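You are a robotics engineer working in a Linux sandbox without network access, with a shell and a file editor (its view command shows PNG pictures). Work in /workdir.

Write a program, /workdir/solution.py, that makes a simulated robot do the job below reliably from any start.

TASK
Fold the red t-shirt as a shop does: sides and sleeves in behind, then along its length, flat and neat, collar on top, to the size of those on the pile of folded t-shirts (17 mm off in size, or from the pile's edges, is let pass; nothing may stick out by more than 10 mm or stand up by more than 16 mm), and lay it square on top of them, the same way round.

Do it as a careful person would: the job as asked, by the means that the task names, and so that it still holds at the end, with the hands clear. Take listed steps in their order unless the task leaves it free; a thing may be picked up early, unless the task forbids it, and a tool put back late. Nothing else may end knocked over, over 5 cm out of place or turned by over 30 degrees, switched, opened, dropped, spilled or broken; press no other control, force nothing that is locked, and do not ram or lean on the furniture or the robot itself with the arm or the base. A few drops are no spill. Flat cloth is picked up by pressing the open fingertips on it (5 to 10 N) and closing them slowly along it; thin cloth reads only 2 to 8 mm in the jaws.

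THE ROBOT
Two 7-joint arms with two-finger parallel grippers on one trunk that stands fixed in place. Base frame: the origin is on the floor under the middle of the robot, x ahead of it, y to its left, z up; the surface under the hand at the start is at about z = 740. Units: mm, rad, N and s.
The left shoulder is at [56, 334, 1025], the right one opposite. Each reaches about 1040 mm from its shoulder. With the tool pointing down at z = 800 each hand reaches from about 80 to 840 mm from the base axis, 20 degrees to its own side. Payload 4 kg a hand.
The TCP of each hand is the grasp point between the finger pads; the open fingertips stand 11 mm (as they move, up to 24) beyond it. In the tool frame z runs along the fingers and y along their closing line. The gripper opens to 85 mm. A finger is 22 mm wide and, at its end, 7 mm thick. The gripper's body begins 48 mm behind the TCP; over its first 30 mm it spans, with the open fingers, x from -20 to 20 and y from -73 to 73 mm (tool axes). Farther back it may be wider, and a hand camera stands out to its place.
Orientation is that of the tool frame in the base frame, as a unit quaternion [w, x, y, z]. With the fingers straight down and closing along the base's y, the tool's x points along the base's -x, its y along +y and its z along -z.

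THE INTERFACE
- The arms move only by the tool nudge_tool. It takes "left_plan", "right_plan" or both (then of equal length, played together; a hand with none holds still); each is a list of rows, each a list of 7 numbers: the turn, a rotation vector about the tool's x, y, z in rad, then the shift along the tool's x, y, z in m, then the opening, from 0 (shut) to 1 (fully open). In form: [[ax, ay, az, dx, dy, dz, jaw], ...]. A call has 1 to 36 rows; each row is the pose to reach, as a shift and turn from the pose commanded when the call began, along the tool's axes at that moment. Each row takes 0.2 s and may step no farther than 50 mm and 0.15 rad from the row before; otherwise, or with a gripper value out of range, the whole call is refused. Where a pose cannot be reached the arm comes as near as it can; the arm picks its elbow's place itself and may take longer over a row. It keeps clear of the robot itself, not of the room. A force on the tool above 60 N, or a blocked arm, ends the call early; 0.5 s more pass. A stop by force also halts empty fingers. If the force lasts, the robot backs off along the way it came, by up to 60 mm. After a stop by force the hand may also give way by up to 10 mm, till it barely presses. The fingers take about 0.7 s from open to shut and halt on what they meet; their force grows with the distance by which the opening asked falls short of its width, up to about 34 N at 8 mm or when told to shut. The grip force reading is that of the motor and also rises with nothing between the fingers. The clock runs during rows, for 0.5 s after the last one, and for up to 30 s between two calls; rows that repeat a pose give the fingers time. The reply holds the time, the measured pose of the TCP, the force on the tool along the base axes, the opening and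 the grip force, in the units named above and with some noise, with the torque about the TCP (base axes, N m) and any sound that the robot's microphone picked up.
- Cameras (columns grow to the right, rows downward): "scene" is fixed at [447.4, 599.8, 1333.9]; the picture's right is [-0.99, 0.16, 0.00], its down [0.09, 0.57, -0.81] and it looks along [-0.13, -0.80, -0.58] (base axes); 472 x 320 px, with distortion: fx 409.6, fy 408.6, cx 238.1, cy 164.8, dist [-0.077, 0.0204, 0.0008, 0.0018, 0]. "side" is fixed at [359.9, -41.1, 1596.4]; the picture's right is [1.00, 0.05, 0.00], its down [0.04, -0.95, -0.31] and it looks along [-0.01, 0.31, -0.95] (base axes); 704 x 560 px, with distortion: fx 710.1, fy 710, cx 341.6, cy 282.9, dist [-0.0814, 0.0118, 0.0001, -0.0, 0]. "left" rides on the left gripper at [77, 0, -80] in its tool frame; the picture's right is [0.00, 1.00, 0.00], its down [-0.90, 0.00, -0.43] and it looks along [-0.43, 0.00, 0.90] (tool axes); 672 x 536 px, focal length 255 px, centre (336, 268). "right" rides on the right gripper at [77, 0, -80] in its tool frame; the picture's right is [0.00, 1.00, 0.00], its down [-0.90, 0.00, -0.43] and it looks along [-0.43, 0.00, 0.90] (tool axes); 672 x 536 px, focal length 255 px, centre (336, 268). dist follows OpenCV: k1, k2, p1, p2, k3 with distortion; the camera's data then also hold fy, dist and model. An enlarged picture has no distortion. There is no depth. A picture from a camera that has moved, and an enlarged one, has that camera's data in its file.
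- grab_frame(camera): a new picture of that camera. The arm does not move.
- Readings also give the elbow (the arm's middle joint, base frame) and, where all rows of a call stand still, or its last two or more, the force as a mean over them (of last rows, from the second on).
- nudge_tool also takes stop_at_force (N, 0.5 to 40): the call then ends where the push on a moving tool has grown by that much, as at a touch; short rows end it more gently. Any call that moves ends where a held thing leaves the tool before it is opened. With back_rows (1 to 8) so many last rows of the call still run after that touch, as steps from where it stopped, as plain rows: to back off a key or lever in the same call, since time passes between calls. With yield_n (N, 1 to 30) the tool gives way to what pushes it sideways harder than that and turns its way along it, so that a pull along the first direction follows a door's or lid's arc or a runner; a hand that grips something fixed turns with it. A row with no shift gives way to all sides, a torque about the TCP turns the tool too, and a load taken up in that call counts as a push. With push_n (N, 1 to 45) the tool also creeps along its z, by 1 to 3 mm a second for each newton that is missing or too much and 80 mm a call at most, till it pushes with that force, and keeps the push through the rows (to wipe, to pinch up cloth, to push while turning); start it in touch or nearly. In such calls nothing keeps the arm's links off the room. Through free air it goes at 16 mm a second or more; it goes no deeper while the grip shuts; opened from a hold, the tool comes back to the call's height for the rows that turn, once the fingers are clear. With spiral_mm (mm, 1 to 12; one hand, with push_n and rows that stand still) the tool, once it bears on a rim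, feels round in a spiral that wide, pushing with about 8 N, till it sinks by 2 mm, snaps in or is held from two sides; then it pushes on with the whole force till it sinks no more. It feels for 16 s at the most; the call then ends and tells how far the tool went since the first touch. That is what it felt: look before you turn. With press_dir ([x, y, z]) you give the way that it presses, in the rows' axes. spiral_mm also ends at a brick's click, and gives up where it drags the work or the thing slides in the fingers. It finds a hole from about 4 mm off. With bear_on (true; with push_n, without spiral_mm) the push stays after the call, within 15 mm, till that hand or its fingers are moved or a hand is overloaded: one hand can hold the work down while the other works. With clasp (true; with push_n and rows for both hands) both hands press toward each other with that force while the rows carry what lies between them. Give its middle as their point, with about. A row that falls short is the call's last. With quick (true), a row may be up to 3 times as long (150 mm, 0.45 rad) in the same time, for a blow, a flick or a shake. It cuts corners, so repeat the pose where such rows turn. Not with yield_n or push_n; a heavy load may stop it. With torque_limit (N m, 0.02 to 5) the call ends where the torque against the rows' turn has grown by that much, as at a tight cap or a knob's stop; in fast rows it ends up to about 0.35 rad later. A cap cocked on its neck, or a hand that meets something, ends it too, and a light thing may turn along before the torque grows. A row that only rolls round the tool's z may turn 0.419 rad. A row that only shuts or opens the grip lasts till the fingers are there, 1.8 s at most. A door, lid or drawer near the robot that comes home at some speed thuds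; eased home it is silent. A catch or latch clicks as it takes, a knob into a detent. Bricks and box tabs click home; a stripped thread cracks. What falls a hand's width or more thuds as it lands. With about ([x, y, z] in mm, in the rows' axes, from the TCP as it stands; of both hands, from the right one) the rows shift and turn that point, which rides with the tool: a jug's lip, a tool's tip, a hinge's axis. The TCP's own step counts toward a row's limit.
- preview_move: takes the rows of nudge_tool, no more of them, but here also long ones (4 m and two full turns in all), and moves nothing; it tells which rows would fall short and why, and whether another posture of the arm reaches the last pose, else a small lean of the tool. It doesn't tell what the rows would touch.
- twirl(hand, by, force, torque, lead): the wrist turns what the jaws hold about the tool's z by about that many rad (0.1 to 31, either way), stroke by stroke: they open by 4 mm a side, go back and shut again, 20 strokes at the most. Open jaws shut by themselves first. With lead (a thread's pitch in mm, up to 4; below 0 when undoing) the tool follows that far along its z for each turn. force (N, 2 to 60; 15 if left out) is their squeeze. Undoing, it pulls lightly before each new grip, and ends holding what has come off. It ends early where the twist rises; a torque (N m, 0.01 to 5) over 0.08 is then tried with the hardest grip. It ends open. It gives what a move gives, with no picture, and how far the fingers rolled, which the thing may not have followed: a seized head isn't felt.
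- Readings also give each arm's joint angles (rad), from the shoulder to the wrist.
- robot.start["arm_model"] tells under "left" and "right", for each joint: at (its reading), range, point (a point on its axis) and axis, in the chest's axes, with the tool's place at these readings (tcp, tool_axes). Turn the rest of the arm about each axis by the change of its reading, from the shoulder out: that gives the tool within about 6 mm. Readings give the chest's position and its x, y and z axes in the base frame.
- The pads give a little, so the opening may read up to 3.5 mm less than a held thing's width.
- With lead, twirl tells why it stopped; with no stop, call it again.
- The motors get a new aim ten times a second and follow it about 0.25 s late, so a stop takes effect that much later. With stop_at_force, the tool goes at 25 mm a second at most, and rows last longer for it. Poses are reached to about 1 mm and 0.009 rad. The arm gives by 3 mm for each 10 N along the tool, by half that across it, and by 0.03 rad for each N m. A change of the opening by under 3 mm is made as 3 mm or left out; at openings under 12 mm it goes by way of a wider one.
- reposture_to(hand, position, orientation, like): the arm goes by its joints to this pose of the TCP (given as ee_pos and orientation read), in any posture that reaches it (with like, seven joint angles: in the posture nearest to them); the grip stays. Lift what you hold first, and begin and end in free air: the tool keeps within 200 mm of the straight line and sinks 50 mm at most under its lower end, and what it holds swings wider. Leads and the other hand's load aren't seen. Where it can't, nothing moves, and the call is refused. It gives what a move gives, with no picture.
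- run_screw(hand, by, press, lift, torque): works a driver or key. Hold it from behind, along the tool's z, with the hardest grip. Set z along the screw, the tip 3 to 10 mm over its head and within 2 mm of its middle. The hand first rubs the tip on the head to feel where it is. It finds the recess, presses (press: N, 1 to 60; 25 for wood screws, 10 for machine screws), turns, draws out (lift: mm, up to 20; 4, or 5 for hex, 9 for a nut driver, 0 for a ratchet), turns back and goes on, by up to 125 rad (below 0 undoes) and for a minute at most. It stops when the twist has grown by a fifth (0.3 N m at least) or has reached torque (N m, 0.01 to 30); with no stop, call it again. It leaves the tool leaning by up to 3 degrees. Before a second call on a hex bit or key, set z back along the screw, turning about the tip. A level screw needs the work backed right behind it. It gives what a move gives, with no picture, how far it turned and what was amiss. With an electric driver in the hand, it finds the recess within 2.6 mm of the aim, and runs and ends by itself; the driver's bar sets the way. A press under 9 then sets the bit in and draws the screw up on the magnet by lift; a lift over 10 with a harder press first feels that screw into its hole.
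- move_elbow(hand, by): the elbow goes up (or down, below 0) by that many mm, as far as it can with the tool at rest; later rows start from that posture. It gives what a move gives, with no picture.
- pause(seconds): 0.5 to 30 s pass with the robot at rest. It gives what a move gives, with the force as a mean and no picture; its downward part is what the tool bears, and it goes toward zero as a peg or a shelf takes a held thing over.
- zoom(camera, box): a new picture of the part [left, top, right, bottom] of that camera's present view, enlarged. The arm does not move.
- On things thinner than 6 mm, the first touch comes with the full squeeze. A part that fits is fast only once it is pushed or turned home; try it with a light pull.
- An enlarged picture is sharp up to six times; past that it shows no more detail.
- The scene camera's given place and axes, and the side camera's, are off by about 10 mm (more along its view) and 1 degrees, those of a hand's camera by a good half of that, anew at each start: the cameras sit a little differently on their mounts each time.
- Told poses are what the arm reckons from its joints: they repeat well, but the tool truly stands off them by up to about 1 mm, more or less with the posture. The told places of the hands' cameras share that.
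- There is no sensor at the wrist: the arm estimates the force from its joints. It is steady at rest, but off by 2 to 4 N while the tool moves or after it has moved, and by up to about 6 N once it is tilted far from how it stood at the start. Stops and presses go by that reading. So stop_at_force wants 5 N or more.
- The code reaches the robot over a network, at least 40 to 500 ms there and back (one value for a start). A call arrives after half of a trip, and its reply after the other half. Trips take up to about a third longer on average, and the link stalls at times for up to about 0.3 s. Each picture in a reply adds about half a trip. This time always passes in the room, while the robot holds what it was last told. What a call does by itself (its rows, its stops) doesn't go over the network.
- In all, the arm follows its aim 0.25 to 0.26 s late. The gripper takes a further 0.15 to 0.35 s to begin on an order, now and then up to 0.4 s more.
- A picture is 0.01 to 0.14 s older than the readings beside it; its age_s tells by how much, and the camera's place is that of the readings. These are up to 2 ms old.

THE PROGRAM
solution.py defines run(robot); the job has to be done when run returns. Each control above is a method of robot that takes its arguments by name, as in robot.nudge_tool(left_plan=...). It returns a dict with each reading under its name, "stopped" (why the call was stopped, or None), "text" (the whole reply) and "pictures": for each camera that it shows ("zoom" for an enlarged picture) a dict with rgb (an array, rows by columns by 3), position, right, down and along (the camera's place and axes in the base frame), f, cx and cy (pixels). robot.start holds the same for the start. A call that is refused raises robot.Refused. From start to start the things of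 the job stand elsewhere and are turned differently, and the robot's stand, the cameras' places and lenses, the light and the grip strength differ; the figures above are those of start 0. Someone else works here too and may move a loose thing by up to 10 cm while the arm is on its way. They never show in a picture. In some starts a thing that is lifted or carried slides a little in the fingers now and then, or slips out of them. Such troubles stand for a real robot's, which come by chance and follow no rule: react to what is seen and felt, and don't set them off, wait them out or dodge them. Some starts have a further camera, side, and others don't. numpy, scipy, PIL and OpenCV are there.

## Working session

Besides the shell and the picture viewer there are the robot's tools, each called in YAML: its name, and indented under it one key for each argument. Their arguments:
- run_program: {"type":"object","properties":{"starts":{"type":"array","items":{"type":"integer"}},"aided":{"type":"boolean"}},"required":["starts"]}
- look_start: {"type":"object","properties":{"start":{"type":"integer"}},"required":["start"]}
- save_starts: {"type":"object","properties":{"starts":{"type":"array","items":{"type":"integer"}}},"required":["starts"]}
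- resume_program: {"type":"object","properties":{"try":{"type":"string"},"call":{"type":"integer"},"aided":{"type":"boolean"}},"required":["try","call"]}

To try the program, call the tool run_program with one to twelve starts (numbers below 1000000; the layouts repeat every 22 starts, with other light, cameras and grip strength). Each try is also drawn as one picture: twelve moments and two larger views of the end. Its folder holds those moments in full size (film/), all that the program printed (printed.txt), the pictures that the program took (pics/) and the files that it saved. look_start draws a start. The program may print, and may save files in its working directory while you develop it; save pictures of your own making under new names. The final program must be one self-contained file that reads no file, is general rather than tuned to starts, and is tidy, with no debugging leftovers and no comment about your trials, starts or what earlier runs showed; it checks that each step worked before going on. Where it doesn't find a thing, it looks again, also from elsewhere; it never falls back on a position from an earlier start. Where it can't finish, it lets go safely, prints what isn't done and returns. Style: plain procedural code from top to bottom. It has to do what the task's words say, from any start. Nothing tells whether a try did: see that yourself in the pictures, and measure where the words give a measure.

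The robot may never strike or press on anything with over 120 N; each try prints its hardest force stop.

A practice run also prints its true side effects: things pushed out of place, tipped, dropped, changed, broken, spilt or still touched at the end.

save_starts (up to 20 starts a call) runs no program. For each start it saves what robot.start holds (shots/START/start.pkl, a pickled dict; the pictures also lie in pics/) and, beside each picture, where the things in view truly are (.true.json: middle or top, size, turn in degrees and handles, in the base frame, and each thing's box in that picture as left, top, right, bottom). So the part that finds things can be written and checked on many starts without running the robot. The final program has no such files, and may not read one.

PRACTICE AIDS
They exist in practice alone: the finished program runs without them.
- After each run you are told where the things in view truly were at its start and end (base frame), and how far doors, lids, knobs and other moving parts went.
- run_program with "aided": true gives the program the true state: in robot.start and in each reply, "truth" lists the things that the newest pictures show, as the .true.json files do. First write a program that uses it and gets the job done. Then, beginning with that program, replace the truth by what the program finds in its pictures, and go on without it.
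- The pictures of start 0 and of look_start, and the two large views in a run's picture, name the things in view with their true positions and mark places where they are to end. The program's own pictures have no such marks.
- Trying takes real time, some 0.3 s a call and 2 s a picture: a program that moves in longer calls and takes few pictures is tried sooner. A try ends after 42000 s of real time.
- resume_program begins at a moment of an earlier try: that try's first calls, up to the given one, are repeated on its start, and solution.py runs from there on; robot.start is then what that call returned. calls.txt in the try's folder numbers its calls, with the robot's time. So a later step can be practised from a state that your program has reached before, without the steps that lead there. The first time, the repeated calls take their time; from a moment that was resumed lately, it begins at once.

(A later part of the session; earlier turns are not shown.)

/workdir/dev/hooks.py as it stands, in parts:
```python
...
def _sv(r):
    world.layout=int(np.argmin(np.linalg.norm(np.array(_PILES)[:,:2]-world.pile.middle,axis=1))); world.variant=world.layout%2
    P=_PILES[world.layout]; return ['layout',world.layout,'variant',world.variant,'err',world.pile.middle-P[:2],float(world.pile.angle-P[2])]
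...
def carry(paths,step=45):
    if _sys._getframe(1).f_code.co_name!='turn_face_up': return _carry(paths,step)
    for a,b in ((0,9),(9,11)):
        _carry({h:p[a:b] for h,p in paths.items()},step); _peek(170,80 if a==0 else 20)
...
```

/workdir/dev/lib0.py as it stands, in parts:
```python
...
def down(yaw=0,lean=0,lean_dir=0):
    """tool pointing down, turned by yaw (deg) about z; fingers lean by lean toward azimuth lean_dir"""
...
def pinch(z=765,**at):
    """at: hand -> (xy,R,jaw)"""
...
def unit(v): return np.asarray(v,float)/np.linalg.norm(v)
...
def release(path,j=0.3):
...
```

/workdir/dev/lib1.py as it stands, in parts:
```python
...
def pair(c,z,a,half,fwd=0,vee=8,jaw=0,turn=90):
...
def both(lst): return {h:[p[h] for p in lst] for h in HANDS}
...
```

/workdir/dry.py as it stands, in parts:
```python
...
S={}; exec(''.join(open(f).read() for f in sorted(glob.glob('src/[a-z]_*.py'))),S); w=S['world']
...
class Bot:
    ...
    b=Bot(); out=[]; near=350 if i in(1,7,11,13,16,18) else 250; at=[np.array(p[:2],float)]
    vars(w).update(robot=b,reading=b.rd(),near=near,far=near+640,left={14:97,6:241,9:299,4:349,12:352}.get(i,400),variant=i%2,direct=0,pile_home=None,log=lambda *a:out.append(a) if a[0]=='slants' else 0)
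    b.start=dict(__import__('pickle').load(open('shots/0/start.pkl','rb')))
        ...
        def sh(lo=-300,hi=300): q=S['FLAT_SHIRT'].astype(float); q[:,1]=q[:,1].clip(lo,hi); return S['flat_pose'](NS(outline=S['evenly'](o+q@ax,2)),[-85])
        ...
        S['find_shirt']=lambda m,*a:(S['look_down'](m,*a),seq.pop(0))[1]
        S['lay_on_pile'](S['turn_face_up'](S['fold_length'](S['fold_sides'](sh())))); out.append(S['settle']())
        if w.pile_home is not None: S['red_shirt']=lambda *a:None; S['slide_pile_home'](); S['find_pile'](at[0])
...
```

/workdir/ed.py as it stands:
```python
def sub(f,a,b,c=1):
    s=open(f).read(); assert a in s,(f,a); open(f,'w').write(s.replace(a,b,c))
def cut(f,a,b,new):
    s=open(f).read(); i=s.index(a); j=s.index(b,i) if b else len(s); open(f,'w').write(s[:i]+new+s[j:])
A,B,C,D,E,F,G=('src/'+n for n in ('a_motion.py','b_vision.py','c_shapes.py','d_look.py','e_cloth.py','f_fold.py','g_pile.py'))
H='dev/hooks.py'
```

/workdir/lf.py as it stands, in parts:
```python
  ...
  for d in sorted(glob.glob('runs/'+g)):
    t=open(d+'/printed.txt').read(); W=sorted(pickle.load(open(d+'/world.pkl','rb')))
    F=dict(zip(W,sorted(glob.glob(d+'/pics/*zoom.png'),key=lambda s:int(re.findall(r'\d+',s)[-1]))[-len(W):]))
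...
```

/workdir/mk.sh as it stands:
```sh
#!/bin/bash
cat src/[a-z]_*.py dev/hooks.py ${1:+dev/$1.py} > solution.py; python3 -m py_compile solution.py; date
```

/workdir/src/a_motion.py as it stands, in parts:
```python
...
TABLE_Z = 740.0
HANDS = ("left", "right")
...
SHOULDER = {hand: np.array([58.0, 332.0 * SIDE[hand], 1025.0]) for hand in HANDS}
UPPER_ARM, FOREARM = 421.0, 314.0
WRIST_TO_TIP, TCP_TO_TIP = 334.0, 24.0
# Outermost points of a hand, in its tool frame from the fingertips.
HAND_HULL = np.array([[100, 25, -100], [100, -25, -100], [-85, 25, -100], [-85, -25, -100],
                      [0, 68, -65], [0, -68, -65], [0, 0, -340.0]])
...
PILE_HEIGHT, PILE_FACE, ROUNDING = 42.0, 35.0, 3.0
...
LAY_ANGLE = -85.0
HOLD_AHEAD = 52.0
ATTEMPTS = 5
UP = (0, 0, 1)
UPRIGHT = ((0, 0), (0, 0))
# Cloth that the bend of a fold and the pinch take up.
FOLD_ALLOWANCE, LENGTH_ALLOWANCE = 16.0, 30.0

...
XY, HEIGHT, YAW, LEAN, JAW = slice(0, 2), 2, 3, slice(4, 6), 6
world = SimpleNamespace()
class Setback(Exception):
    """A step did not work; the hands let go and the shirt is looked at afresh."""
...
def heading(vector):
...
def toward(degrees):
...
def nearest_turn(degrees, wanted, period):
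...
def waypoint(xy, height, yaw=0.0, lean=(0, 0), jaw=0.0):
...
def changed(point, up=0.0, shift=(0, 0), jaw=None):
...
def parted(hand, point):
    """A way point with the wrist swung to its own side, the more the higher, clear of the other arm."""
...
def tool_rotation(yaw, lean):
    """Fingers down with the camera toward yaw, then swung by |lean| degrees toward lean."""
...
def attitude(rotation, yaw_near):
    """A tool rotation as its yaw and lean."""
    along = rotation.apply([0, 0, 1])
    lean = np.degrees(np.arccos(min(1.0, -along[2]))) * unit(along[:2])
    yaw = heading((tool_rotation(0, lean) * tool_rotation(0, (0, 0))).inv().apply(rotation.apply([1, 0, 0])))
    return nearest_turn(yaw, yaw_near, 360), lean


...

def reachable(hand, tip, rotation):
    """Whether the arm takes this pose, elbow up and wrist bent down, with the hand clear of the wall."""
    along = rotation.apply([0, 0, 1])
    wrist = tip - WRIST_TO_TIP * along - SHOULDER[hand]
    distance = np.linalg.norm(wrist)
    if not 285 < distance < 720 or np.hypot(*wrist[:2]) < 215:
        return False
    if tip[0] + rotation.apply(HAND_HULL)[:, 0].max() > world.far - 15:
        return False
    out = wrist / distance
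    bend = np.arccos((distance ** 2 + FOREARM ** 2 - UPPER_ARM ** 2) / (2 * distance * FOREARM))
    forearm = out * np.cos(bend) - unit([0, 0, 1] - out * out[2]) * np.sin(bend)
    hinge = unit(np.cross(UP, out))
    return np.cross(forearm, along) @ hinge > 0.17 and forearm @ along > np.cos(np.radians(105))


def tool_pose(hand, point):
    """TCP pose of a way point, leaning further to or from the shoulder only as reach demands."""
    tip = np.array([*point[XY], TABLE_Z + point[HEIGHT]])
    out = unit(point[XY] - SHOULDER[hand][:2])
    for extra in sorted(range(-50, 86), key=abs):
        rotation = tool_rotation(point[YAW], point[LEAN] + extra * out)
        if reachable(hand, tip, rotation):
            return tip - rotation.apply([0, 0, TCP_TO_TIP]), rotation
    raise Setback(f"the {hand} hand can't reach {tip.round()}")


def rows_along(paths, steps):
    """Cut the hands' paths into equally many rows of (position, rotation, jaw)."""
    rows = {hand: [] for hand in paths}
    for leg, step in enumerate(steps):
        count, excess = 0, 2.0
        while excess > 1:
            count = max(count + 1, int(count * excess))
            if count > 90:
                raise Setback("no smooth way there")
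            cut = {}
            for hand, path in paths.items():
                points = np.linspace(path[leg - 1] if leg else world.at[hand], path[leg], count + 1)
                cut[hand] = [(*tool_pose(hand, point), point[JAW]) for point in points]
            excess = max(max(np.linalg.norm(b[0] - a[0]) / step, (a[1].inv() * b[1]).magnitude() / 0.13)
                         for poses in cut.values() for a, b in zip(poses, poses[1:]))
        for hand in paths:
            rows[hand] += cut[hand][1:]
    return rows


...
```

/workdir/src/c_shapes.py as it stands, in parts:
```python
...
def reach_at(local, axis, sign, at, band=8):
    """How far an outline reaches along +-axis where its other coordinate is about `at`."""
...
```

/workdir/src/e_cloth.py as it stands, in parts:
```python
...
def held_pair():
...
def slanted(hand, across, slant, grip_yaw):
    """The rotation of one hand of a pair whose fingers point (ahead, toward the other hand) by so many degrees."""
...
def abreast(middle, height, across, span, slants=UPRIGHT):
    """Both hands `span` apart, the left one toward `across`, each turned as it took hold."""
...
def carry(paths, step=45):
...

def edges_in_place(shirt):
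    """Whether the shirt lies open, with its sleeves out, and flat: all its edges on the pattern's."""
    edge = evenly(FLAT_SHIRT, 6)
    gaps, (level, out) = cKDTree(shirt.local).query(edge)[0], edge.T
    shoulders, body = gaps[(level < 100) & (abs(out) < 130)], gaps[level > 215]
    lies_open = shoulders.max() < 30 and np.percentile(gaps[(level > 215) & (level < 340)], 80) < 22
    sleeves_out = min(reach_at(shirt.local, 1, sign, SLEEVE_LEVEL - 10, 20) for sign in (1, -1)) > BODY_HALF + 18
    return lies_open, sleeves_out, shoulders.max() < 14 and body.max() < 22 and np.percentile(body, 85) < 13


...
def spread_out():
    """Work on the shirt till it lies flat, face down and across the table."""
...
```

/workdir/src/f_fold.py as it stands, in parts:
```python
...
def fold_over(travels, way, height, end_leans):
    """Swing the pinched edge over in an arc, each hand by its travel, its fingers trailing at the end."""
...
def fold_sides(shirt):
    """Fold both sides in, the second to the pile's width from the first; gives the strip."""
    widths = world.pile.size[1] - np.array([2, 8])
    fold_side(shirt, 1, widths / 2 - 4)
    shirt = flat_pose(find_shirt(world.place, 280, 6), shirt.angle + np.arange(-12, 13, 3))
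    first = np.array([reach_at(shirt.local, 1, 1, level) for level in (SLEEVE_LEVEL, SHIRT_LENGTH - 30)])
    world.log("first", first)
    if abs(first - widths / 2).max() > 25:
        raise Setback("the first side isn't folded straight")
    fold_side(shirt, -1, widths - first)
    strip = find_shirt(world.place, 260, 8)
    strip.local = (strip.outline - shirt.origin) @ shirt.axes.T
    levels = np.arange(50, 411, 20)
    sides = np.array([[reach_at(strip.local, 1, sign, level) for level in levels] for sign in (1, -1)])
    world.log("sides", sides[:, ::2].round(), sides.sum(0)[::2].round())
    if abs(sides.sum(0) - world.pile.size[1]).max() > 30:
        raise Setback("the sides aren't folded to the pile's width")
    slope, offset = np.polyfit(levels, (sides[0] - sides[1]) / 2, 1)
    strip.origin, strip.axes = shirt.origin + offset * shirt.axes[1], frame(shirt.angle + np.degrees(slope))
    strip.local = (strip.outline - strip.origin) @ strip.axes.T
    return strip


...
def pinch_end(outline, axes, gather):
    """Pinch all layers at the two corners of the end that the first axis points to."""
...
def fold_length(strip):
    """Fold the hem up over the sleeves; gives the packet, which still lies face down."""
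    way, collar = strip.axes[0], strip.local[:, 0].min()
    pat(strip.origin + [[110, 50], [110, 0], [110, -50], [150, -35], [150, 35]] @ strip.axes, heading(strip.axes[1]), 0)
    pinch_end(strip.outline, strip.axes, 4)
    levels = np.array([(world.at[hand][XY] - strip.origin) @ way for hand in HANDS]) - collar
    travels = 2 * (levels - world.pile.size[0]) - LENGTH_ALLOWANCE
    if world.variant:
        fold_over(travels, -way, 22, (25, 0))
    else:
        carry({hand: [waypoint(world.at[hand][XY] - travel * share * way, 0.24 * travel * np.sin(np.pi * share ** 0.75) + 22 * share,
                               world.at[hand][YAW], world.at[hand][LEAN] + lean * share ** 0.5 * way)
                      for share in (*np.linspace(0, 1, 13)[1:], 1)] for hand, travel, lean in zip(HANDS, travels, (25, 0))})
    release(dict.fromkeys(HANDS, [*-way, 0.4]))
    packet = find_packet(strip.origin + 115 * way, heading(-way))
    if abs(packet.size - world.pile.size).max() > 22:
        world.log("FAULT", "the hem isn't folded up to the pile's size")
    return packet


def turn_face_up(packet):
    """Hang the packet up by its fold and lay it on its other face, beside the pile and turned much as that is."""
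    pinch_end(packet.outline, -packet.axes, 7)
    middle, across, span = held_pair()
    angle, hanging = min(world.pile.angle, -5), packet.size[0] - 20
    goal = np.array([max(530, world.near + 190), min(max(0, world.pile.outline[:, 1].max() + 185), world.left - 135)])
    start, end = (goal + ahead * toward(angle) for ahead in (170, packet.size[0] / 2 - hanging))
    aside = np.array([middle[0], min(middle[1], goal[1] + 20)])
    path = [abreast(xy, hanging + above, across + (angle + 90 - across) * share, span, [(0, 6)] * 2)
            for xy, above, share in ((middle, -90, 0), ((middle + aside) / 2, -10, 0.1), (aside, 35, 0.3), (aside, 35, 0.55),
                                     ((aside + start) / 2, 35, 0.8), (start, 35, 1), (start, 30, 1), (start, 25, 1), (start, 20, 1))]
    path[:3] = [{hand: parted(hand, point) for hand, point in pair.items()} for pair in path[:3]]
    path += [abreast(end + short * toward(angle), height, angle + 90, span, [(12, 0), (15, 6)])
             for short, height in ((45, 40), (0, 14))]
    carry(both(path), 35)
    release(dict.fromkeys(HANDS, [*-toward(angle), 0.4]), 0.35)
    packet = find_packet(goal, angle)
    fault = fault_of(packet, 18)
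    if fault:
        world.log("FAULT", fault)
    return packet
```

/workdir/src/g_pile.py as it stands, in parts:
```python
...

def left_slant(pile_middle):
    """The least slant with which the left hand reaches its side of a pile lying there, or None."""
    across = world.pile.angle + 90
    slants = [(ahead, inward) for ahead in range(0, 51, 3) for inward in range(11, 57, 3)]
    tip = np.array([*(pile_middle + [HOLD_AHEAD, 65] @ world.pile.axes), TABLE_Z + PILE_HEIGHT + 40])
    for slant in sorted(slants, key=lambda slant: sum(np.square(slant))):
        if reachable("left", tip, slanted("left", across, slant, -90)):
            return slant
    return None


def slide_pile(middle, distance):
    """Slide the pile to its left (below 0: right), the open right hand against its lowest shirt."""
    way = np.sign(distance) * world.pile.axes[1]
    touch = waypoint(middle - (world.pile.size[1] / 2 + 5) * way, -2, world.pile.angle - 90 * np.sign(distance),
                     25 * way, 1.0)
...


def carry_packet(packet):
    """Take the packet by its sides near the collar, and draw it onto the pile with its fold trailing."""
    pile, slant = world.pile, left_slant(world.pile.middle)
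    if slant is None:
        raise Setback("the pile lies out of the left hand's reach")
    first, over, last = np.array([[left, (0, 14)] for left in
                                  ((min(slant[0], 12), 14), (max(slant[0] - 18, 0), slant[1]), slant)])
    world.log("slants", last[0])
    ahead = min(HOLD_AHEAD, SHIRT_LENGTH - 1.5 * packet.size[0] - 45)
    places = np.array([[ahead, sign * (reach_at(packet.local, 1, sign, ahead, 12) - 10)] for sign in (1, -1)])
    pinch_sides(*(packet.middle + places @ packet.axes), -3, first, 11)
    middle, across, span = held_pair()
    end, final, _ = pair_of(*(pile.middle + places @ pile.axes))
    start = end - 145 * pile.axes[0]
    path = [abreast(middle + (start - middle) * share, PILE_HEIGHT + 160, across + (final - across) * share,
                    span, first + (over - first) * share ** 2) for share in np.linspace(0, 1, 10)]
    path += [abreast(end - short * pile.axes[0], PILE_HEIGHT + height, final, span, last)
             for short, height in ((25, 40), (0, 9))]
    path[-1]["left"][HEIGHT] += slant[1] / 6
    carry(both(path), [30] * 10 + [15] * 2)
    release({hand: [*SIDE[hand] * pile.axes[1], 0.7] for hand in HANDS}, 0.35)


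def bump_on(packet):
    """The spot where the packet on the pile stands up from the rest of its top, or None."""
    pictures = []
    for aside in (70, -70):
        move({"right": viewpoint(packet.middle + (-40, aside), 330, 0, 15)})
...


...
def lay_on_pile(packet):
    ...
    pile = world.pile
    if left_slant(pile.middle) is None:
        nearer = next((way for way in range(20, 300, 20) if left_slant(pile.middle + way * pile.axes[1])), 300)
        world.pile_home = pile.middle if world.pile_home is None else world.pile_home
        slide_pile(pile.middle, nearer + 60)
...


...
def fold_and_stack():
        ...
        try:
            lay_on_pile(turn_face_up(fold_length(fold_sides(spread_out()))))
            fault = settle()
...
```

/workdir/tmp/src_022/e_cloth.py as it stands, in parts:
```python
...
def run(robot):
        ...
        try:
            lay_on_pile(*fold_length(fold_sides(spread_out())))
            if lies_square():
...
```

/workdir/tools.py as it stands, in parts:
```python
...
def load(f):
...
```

View /workdir/tmp/m.jpg

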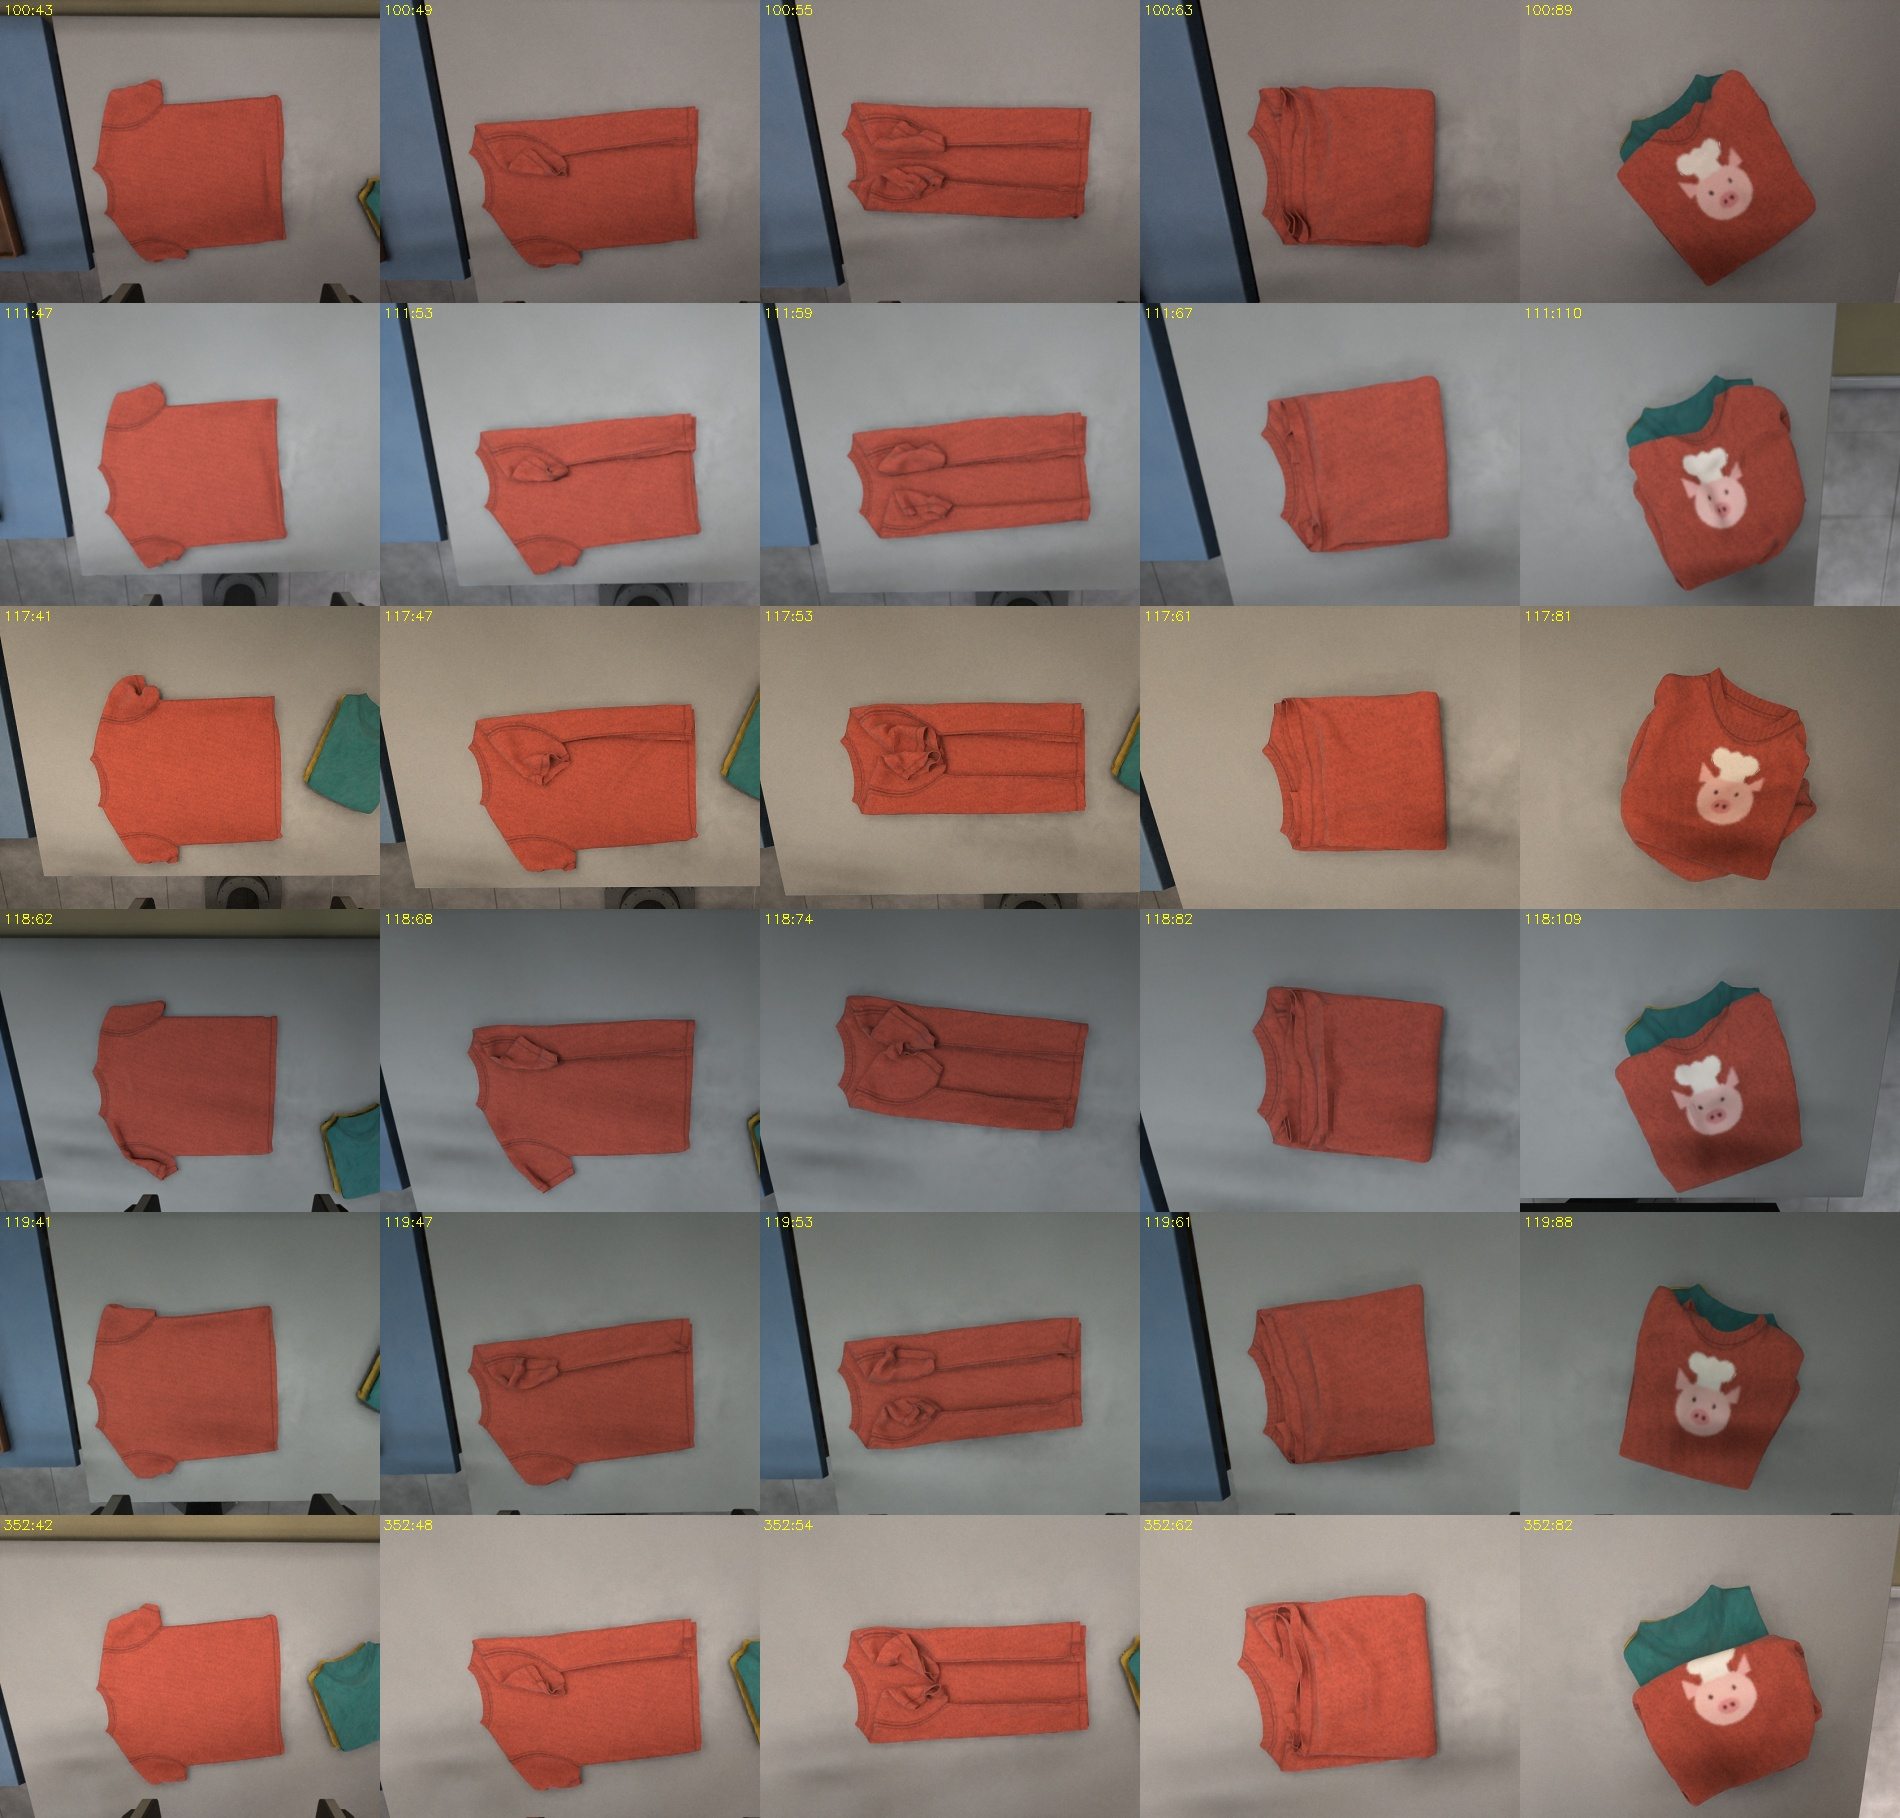

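```bash
cd /workdir && cat > tr.py <<'EOF'
# tr.py GLOB : true corners round the side folds
import sys,glob,re,numpy as np
for g in sys.argv[1:]:
 for d in sorted(glob.glob('runs/'+g)):
    L=open(d+'/printed.txt').read().split('\n')
    i=[k for k,l in enumerate(L) if '] first' in l]
    if not i: continue
    i=i[-1]; j=max(k for k in range(i) if 'edges_in' in L[k])
    o=[]
    for l in L[j-1:i+4]:
        if 'truth' in l: m=re.search(r'truth (\[\[.*?\]\]) (\[.*?\])',l); c=eval(m[1]); n=eval(m[2]); c=sorted(c[:2]); o.append('hem%s%s neck%s'%(c[0][:2],c[1][:2],[int(x) for x in n[:2]]))
        elif 'pinch' in l: o.append('| pin'+re.sub(r"\.0\b|'",'',l.split('pinch')[1])+' |')
        elif 'first' in l: o.append(l.split('] ',1)[1])
    print(d[5:].replace('_start',':'),' '.join(o).replace(', ',','))
EOF
python3 tr.py '040_*'; grep -h "survey" runs/040_*/printed.txt | cut -d']' -f2- | tr '\n' ' '
```

```text
040:100 hem[389,-138][704,-105] neck[505,293] | pin (l,[712,199],3.2,6.6) (r,[695,-92],2.4,3.1) | hem[400,-139][593,-118] neck[516,292] first [95.7,97.5] | pin (l,[351,168],5.1,11.6) (r,[409,-115],2.4,4.5) | hem[494,-122][579,-121] neck[543,293]
040:111 hem[445,-127][751,-100] neck[565,298] | pin (l,[765,203],3.2,6.2) (r,[739,-82],2.7,3.3) | hem[463,-131][636,-113] neck[576,298] first [84.5,78.1] | pin (l,[400,170],3.2,7.5) (r,[467,-115],2.4,4.5) | hem[539,-129][628,-115] neck[569,298]
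040:112 hem[385,-130][701,-93] neck[506,301] | pin (l,[716,212],2.4,6.9) (r,[693,-75],2.4,3.1) | hem[397,-130][593,-112] neck[515,300] first [92.0,98.9] | pin (l,[337,176],4.1,8.3) (r,[405,-108],2.7,5) | hem[509,-120][581,-114] neck[506,299]
040:113 hem[390,-132][703,-98] neck[506,302] | pin (l,[697,205],4,8.4) (r,[696,-85],2.5,5.3) | hem[399,-132][588,-109] neck[513,301] first [93.4,92.3] | pin (l,[353,171],4,11.3) (r,[409,-110],2.5,6.7) | hem[511,-117][577,-112] neck[508,299]
040:117 hem[450,-106][763,-84] neck[583,325] | pin (l,[797,221],2.4,3.7) (r,[752,-64],2.4,5.8) | hem[460,-109][655,-94] neck[585,322] first [104.4,103.2] | pin (l,[408,196],5.6,5.4) (r,[467,-92],2.8,7.7) | hem[580,-102][647,-94] neck[593,321]
040:118 hem[388,-105][698,-107] neck[531,311] | pin (l,[711,201],3.2,5.8) (r,[683,-89],2.3,2.4) | hem[395,-106][588,-106] neck[539,311] first [94.7,100.2] | pin (l,[313,196],5.6,8.7) (r,[398,-91],4,6.5) | hem[489,-100][573,-110] neck[573,310]
040:119 hem[395,-191][707,-150] neck[509,245] | pin (l,[695,152],4,7.2) (r,[697,-135],2.7,4.7) | hem[405,-194][602,-163] neck[514,244] first [94.0,95.5] | pin (l,[340,108],3.6,9.1) (r,[412,-173],2.3,7.9) | hem[511,-178][588,-169] neck[510,242]
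040:121 hem[451,-126][745,-100] neck[570,303] | pin (l,[772,209],2.3,4.8) (r,[749,-84],2.3,3.7) | hem[459,-129][648,-109] neck[575,302] first [88.2,93.6] | pin (l,[402,174],3.2,9.4) (r,[467,-107],2.3,4.6) | hem[565,-120][638,-113] neck[566,299]
040:352 hem[391,-132][707,-94] neck[502,305] | pin (l,[709,210],3.7,6) (r,[699,-84],2.2,5.5) | hem[402,-133][596,-107] neck[511,305] first [97.6,98.4] | pin (l,[331,171],3.7,8.9) (r,[411,-114],3.7,5.5) | hem[505,-120][584,-107] neck[515,305]
   survey layout 12 variant 0 err [-0.8, -0.5] 1.3    survey layout 14 variant 0 err [-0.6, 1.4] 1.1    survey layout 1 variant 1 err [-3.3, -0.7] 1.6    survey layout 2 variant 0 err [0.7, 1.1] 1.1    survey layout 3 variant 1 err [-0.1, 0.3] 1.6    survey layout 4 variant 0 err [-0.5, -0.3] 1.9    survey layout 5 variant 1 err [-1.0, 0.4] 0.5    survey layout 7 variant 1 err [0.4, 1.1] 0.5    survey layout 8 variant 0 err [-0.6, -1.1] 1.1    survey layout 9 variant 1 err [-1.1, 1.0] 1.7    survey layout 11 variant 1 err [-0.9, -0.4] 1.1    survey layout 0 variant 0 err [0.3, -0.6] 0.8 
```

```bash
cd /workdir && cp -r src tmp/src_040 && cat > tmp/e.py <<'EOF'
from ed import *
sub(A,'FOLD_ALLOWANCE, LENGTH_ALLOWANCE = 16.0, 30.0','FOLD_ALLOWANCE, LENGTH_ALLOWANCE = 16.0, 14.0')
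sub(A,'HOLD_AHEAD = 52.0\n','''# How the hands take the hanging packet down onto the pile: (ahead of its middle, over its top).
DESCENT = ((135, 262), (135, 232), (40, 145), (-52, 45), (-98, 14))
''')
sub(F,'np.array([2, 8])','np.array([12, 14])')
cut(F,'    if world.variant:\n','    release(dict.fromkeys(HANDS, [*-way','    fold_over(travels, -way, 22, (25, 0))\n')
cut(F,'def turn_face_up',None,'')
cut(G,'def left_slant','def slide_pile','''def descent_onto(middle, span=150):
    """The hands' way down onto a pile lying there, slanted as little as the left one's reach allows, or None."""
    across, path = world.pile.angle + 90, []
    slants = sorted(((ahead, inward) for ahead in range(9, 46, 3) for inward in range(6, 67, 3)),
                    key=lambda slant: np.hypot(slant[0] / 2, slant[1]))
    for ahead, height in DESCENT:
        xy = middle + ahead * world.pile.axes[0]
        tip = np.array([*(xy + (span / 2 - 5) * toward(across)), TABLE_Z + PILE_HEIGHT + height])
        slant = next((slant for slant in slants if reachable("left", tip, slanted("left", across, slant, 0))), None)
        if slant is None:
            return None
        path.append((xy, PILE_HEIGHT + height + max(slant) / 10, across, span, [slant, (slant[0], 6)]))
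    return path


''')
cut(G,'def carry_packet','def bump_on','''def carry_packet(packet):
    """Hang the packet up by its fold, and lay it on the pile on its other face, the collar trailing."""
    pile = world.pile
    if world.variant:
        way = packet.axes[0]
        spot = waypoint(packet.middle + (13 - reach_at(packet.local, 0, -1, 0)) * way, -2, packet.angle - 90, jaw=0.42)
        pinch({"right": spot}, {"right": way}, 7)
        path = [waypoint(pile.middle + ahead * pile.axes[0], PILE_HEIGHT + height, pile.angle + 90, 12 * pile.axes[0]) for ahead, height in DESCENT]
        carry({"right": [changed(spot, 130, jaw=0), changed(spot, 300, jaw=0), path[0], path[0], path[0]] + path}, 30)
        release({"right": [*-pile.axes[0], 0.4]}, 0.35)
        return
    pinch_end(packet.outline, -packet.axes, 7)
    middle, across, span = held_pair()
    descent = descent_onto(pile.middle, span)
    if descent is None:
        raise Setback("the pile lies out of the left hand's reach")
    world.log("slants", [d[4][0] for d in descent])
    start, height, final, *_ = descent[0]
    aside = np.array([middle[0], middle[1] - 80])
    path = [abreast(xy, height - below, across + (final - across) * share, span, [(0, 6)] * 2)
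            for xy, below, share in ((middle, 190, 0), ((middle + aside) / 2, 110, 0.1), (aside, 40, 0.3), (aside, 0, 0.6))]
    path = [{hand: parted(hand, point) for hand, point in pair.items()} for pair in path]
    carry(both(path + [abreast(*stage) for stage in 3 * descent[:1] + descent]), 30)
    release(dict.fromkeys(HANDS, [*-pile.axes[0], 0.4]), 0.35)


''')
cut(G,'    if left_slant(pile.middle) is None','        world.pile_home =','''    if not world.variant and descent_onto(pile.middle) is None:
        nearer = next((way for way in range(20, 300, 20) if descent_onto(pile.middle + way * pile.axes[1])), 300)
''')
sub(G,'turn_face_up(fold_length(fold_sides(spread_out())))','fold_length(fold_sides(spread_out()))')
sub(H,"!='turn_face_up'","!='carry_packet'")
sub(H,"((0,9),(9,11))","((0,-3),(-3,None))")
sub(H,"world.variant=world.layout%2","world.variant=int(world.layout in (2,6,10,13))")
sub('dry.py',"S['turn_face_up'](S['fold_length'](S['fold_sides'](sh())))","S['fold_length'](S['fold_sides'](sh()))")
sub('dry.py',"variant=i%2","variant=i in(2,6,10,13)")
EOF
PYTHONPATH=. python3 tmp/e.py && ./mk.sh && python3 dry.py 2>&1 | cut -c1-400
```

```text
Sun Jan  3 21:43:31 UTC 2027
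Traceback (most recent call last):
  File "/workdir/dry.py", line 54, in <module>
    S['lay_on_pile'](S['fold_length'](S['fold_sides'](sh()))); out.append(S['settle']())
    ~~~~~~~~~~~~~~~~^^^^^^^^^^^^^^^^^^^^^^^^^^^^^^^^^^^^^^^^^
  File "<string>", line 1111, in lay_on_pile
  File "<string>", line 1053, in carry_packet
Setback: the pile lies out of the left hand's reach
0 [530 105] [[(24, 15), (15, 15), (12, 6), (9, 6), (9, 6)], None] {'carry_pac': (134, 28, 39, [618, 99, 895], [443, 84, 895])} {'look_down': 177, 'turn_over': 148, 'carry_packet': 179}
1 [585 105] [[(12, 66), (15, 63), (12, 51), (9, 45), (9, 42)], None] {'carry_pac': (110, 27, 39, [673, 99, 895], [498, 84, 895])} {'look_down': 173, 'turn_over': 143, 'carry_packet': 178}
2 [530 105] [None] {} {'turn_over': 148}
3 [530. 109.] [[(30, 6), (27, 6), (9, 6), (9, 6), (9, 6)], None] {'carry_pac': (134, 28, 39, [618, 103, 895], [443, 88, 895])} {'turn_over': 148}
4 [530.  98.] [[(9, 54), (9, 54), (9, 45), (9, 42), (9, 45)], None] {'carry_pac': (134, 28, 39, [618, 92, 895], [443, 77, 895])} {'look_down': 176, 'turn_over': 147, 'carry_packet': 179}
5 [530 105] [[(45, 33), (45, 27), (30, 9), (12, 6), (9, 6)], None] {'carry_pac': (134, 28, 39, [618, 99, 895], [443, 84, 895])} {'turn_over': 148}
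6 [530. -10.] [None] {} {'look_down': 174, 'turn_over': 144, 'carry_packet': 168}
7 [585. 134.] [[(45, 33), (45, 27), (30, 6), (9, 6), (9, 6)], None] {'fold_leng': (133, 33, 39, [669, -63, 869], [520, -89, 870]), 'carry_pac': (108, 27, 39, [673, 128, 895], [498, 113, 895])} {'turn_over': 143}
8 [530 105] [[(18, 9), (12, 9), (9, 6), (9, 6), (9, 6)], None] {'carry_pac': (89, 39, 6, [188, -310, 925], [246, -482, 924])} {'look_down': 179, 'turn_over': 148, 'carry_packet': 179}
9 [530.  48.] [('slide', 120), [(45, 54), (45, 48), (39, 9), (21, 6), (12, 6)], None, ('slide', -120)] {} {'turn_over': 146}
10 [530 105] [None] {} {'look_down': 168, 'turn_over': 148, 'carry_packet': 145}
11 [585 105] [[(21, 51), (27, 48), (27, 36), (12, 30), (9, 30)], None] {'carry_pac': (110, 27, 39, [673, 99, 895], [498, 84, 895])} {'look_down': 177, 'turn_over': 143, 'carry_packet': 179}
12 [530. 100.] [[(9, 27), (9, 24), (9, 21), (9, 18), (9, 21)], None] {'carry_pac': (74, 39, 6, [251, -425, 918], [359, -599, 926])} {'look_down': 179, 'turn_over': 147, 'carry_packet': 179}
13 [585 105] [None] {} {'turn_over': 143}
14 [ 530. -154.] [('slide', 360)] {} {'look_down': 177, 'turn_over': 151}
15 [530 105] [[(36, 33), (27, 33), (18, 24), (9, 18), (9, 18)], None] {'carry_pac': (134, 28, 39, [618, 99, 895], [443, 84, 895])} {'look_down': 178, 'turn_over': 148, 'carry_packet': 179}
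16 [585 105] [[(42, 54), (45, 51), (45, 21), (30, 12), (24, 9)], None] {'carry_pac': (110, 27, 39, [673, 99, 895], [498, 84, 895])} {'look_down': 165, 'turn_over': 143, 'carry_packet': 168}
17 [530 105] [[(45, 33), (45, 30), (42, 9), (18, 9), (15, 6)], None] {'carry_pac': (134, 28, 39, [618, 99, 895], [443, 84, 895])} {'look_down': 158, 'turn_over': 148, 'carry_packet': 166}
18 [585 105] [[(33, 54), (33, 51), (30, 36), (21, 27), (18, 24)], None] {'carry_pac': (110, 27, 39, [673, 99, 895], [498, 84, 895])} {'look_down': 179, 'turn_over': 143, 'carry_packet': 178}
19 [530 105] [[(42, 48), (33, 48), (30, 33), (24, 24), (21, 21)], None] {'carry_pac': (134, 28, 39, [618, 99, 895], [443, 84, 895])} {'look_down': 177, 'turn_over': 148, 'carry_packet': 179}
20 [530 105] [[(45, 39), (45, 36), (42, 9), (21, 6), (12, 6)], None] {'carry_pac': (134, 28, 39, [618, 99, 895], [443, 84, 895])} {'look_down': 146, 'turn_over': 148, 'carry_packet': 151}
21 [530 105] [[(42, 24), (36, 24), (24, 15), (12, 9), (9, 6)], None] {'carry_pac': (134, 28, 39, [618, 99, 895], [443, 84, 895])} {'look_down': 165, 'turn_over': 148, 'carry_packet': 169}
```

```bash
cd /workdir && cat t6.py; python3 t6.py 040_start102,040_start114,040_start115 0 9 9 220 2>&1 | tail -3
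```

```text
from t4 import *
ims=[];lab=[]
for g in sys.argv[1].split(','):
  for k,(n,s) in enumerate(states(g)):
    if k<int(sys.argv[2]) or k>=int(sys.argv[3]): continue
    edge=S['evenly'](S['FLAT_SHIRT'],6); gaps=S['cKDTree'](s.local).query(edge)[0]
    sh=gaps[(edge[:,0]<100)&(abs(edge[:,1])<150)]; b=gaps[(edge[:,0]>215)]
    o=S['edges_in_place'](s)
    lab.append('%s sh%.0f b%.0f/%.0f %d%d%d'%(n,sh.max(),np.percentile(b,85),b.max(),*o))
    im=s.image.copy()
    if o[0]: cv2.polylines(im,[(s.origin+S['FLAT_SHIRT']@s.axes-s.corner).astype(np.int32)],True,(0,255,0),1)
    ims.append(im.swapaxes(0,1)[::-1,::-1,::-1].copy())
mont(ims,'tmp/m.jpg',int(sys.argv[4]),int(sys.argv[5]),lab); print(len(ims))
26
```

```bash
cd /workdir && python3 -c "
import pickle
s=pickle.load(open('shots/0/start.pkl','rb'))
for h in ('left','right'): print(s['arm_model'][h]['range'])"
```

```text
[[-3.05433, 3.05433], [-2.19911, 2.19911], [-3.05433, 3.05433], [0.03491, 2.53073], [-3.05433, 3.05433], [-2.04204, 2.04204], [-3.05433, 3.05433]]
[[-3.05433, 3.05433], [-2.19911, 2.19911], [-3.05433, 3.05433], [0.03491, 2.53073], [-3.05433, 3.05433], [-2.04204, 2.04204], [-3.05433, 3.05433]]
```

View /workdir/tmp/m.jpg

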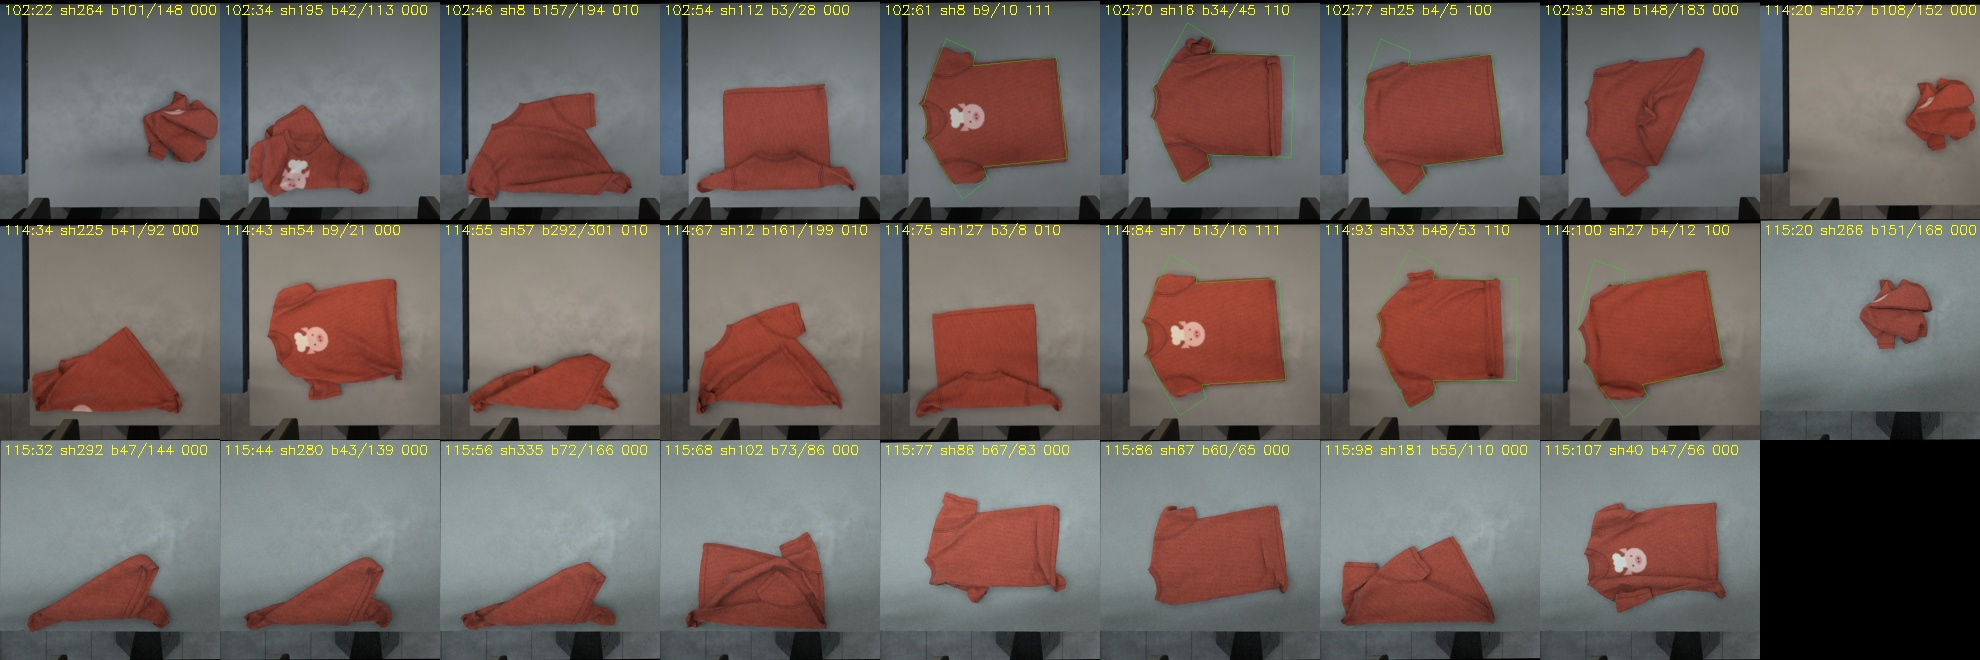

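```bash
cd /workdir && cat > tmp/e.py <<'EOF'
from ed import *
sub(A,'''    for extra in sorted(range(-50, 86), key=abs):
        rotation = tool_rotation(point[YAW], ''','''    yaw = np.clip(point[YAW], heading(out) - WRIST_ROLL, heading(out) + WRIST_ROLL)
    for extra in sorted(range(-50, 86), key=abs):
        rotation = tool_rotation(yaw, ''')
sub(A,'WRIST_TO_TIP, TCP_TO_TIP = 334.0, 24.0\n','WRIST_TO_TIP, TCP_TO_TIP = 334.0, 24.0\nWRIST_ROLL = 160.0\n')
sub(G,'range(9, 46, 3)','range(9, 58, 3)')
sub(G,'for way in range(20, 300, 20) if descent_onto(pile.middle + way * pile.axes[1])), 300)','for way in range(20, 400, 20) if descent_onto(pile.middle + way * pile.axes[1])), 400)')
sub(H,"(2,6,10,13)","(2,8,12,14,9)")
sub('dry.py',"(2,6,10,13)","(2,8,12,14,9)")
EOF
PYTHONPATH=. python3 tmp/e.py && ./mk.sh && python3 dry.py 0 1 2 3 7 8 9 11 12 14 16 19 2>&1 | cut -c1-400
```

```text
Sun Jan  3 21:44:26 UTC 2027
0 [530 105] [[(24, 15), (15, 15), (12, 6), (9, 6), (9, 6)], None] {'carry_pac': (134, 28, 39, [618, 99, 895], [443, 84, 895])} {'look_down': 171, 'turn_over': 148, 'carry_packet': 168}
1 [585 105] [[(12, 66), (15, 63), (12, 51), (9, 45), (9, 42)], None] {'carry_pac': (110, 27, 39, [673, 99, 895], [498, 84, 895])} {'look_down': 171, 'turn_over': 143, 'carry_packet': 171}
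2 [530 105] [None] {} {'turn_over': 148}
3 [530. 109.] [[(30, 6), (27, 6), (9, 6), (9, 6), (9, 6)], None] {'carry_pac': (134, 28, 39, [618, 103, 895], [443, 88, 895])} {'turn_over': 148}
7 [585. 134.] [[(54, 6), (51, 6), (30, 6), (9, 6), (9, 6)], None] {'fold_leng': (133, 33, 39, [669, -63, 869], [520, -89, 870]), 'carry_pac': (108, 27, 39, [673, 128, 895], [498, 113, 895])} {'turn_over': 143}
8 [530 105] [None] {} {'look_down': 176, 'turn_over': 148}
9 [530.  48.] [None] {} {'turn_over': 146}
11 [585 105] [[(21, 51), (27, 48), (27, 36), (12, 30), (9, 30)], None] {'carry_pac': (110, 27, 39, [673, 99, 895], [498, 84, 895])} {'look_down': 163, 'turn_over': 143, 'carry_packet': 176}
12 [530. 100.] [None] {} {'look_down': 176, 'turn_over': 147, 'carry_packet': 177}
14 [ 530. -154.] [None] {} {'look_down': 177, 'turn_over': 151}
16 [585 105] [[(54, 48), (54, 45), (45, 21), (30, 12), (24, 9)], None] {'carry_pac': (110, 27, 39, [673, 99, 895], [498, 84, 895])} {'look_down': 165, 'turn_over': 143, 'carry_packet': 178}
19 [530 105] [[(42, 48), (33, 48), (30, 33), (24, 24), (21, 21)], None] {'carry_pac': (134, 28, 39, [618, 99, 895], [443, 84, 895])} {'look_down': 178, 'turn_over': 148, 'carry_packet': 179}
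```

```bash
cd /workdir && cat > tmp/e.py <<'EOF'
from ed import *
cut(A,'def reachable','def rows_along','''def forearm_to(wrist):
    """The forearm's direction, with the elbow up, to a wrist's place as seen from the shoulder."""
    distance, out = np.linalg.norm(wrist), unit(wrist)
    bend = np.arccos((distance ** 2 + FOREARM ** 2 - UPPER_ARM ** 2) / (2 * distance * FOREARM))
    return out * np.cos(bend) - unit(UP - out * out[2]) * np.sin(bend)


def reachable(hand, tip, along):
    """Whether the arm brings the fingertips there, pointing that way, with the wrist bent down."""
    wrist = tip - WRIST_TO_TIP * along - SHOULDER[hand]
    if not 285 < np.linalg.norm(wrist) < 720 or np.hypot(*wrist[:2]) < 215:
        return False
    forearm, hinge = forearm_to(wrist), unit(np.cross(UP, wrist))
    return np.cross(forearm, along) @ hinge > 0.17 and forearm @ along > np.cos(np.radians(105))


def tool_pose(hand, point):
    """TCP pose of a way point, changed only as reach, the wall and the last joint's range demand."""
    tip = np.array([*point[XY], TABLE_Z + point[HEIGHT]])
    out = unit(point[XY] - SHOULDER[hand][:2])
    for extra in sorted(range(-50, 86), key=abs):
        rotation = tool_rotation(point[YAW], point[LEAN] + extra * out)
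        along = rotation.apply(FINGERS)
        if reachable(hand, tip, along) and tip[0] + rotation.apply(HAND_HULL)[:, 0].max() < world.far - 15:
            forearm = rotation.inv().apply(forearm_to(tip - WRIST_TO_TIP * along - SHOULDER[hand]))
            roll = nearest_turn(heading(forearm), point[YAW] - heading(out), 360)
            ease = Rotation.from_euler("z", roll - np.clip(roll, -WRIST_ROLL, WRIST_ROLL), degrees=True)
            return tip - TCP_TO_TIP * along, rotation * ease
    raise Setback(f"the {hand} hand can't reach {tip.round()}")


''')
sub(A,'WRIST_ROLL = 160.0','WRIST_ROLL = 165.0')
sub(A,'UP = (0, 0, 1)','UP = FINGERS = (0, 0, 1)')
sub(A,'rotation.apply([0, 0, 1])','rotation.apply(FINGERS)',9)
sub(G,'slant = next((slant for slant in slants if reachable("left", tip, slanted("left", across, slant, 0))), None)','''slant = next((slant for slant in slants
                      if reachable("left", tip, slanted("left", across, slant, 0).apply(FINGERS))), None)''')
EOF
PYTHONPATH=. python3 tmp/e.py && ./mk.sh && python3 dry.py 0 1 2 3 7 8 9 11 12 14 16 19 2>&1 | cut -c1-400
```

```text
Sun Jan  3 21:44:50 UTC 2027
0 [530 105] [[(24, 15), (15, 15), (12, 6), (9, 6), (9, 6)], None] {'carry_pac': (134, 28, 39, [618, 99, 895], [443, 84, 895])} {'look_down': 165, 'turn_over': 148, 'carry_packet': 165}
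1 [585 105] [[(12, 66), (15, 63), (12, 51), (9, 45), (9, 42)], None] {'carry_pac': (110, 27, 39, [673, 99, 895], [498, 84, 895])} {'look_down': 165, 'turn_over': 143, 'carry_packet': 165}
2 [530 105] [None] {} {'turn_over': 148}
3 [530. 109.] [[(30, 6), (27, 6), (9, 6), (9, 6), (9, 6)], None] {'carry_pac': (134, 28, 39, [618, 103, 895], [443, 88, 895])} {'turn_over': 148}
7 [585. 134.] [[(54, 6), (51, 6), (30, 6), (9, 6), (9, 6)], None] {'fold_leng': (133, 33, 39, [669, -63, 869], [520, -89, 870]), 'carry_pac': (108, 27, 39, [673, 128, 895], [498, 113, 895])} {'turn_over': 143}
8 [530 105] [None] {} {'look_down': 165, 'turn_over': 148}
9 [530.  48.] [None] {} {'turn_over': 146}
11 [585 105] [[(21, 51), (27, 48), (27, 36), (12, 30), (9, 30)], None] {'carry_pac': (110, 27, 39, [673, 99, 895], [498, 84, 895])} {'look_down': 165, 'turn_over': 143, 'carry_packet': 165}
12 [530. 100.] [None] {} {'look_down': 165, 'turn_over': 147, 'carry_packet': 165}
14 [ 530. -154.] [None] {} {'look_down': 165, 'turn_over': 151}
16 [585 105] [[(54, 48), (54, 45), (45, 21), (30, 12), (24, 9)], None] {'carry_pac': (110, 27, 39, [673, 99, 895], [498, 84, 895])} {'look_down': 165, 'turn_over': 143, 'carry_packet': 165}
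19 [530 105] [[(42, 48), (33, 48), (30, 33), (24, 24), (21, 21)], None] {'carry_pac': (134, 28, 39, [618, 99, 895], [443, 84, 895])} {'look_down': 165, 'turn_over': 148, 'carry_packet': 165}
```

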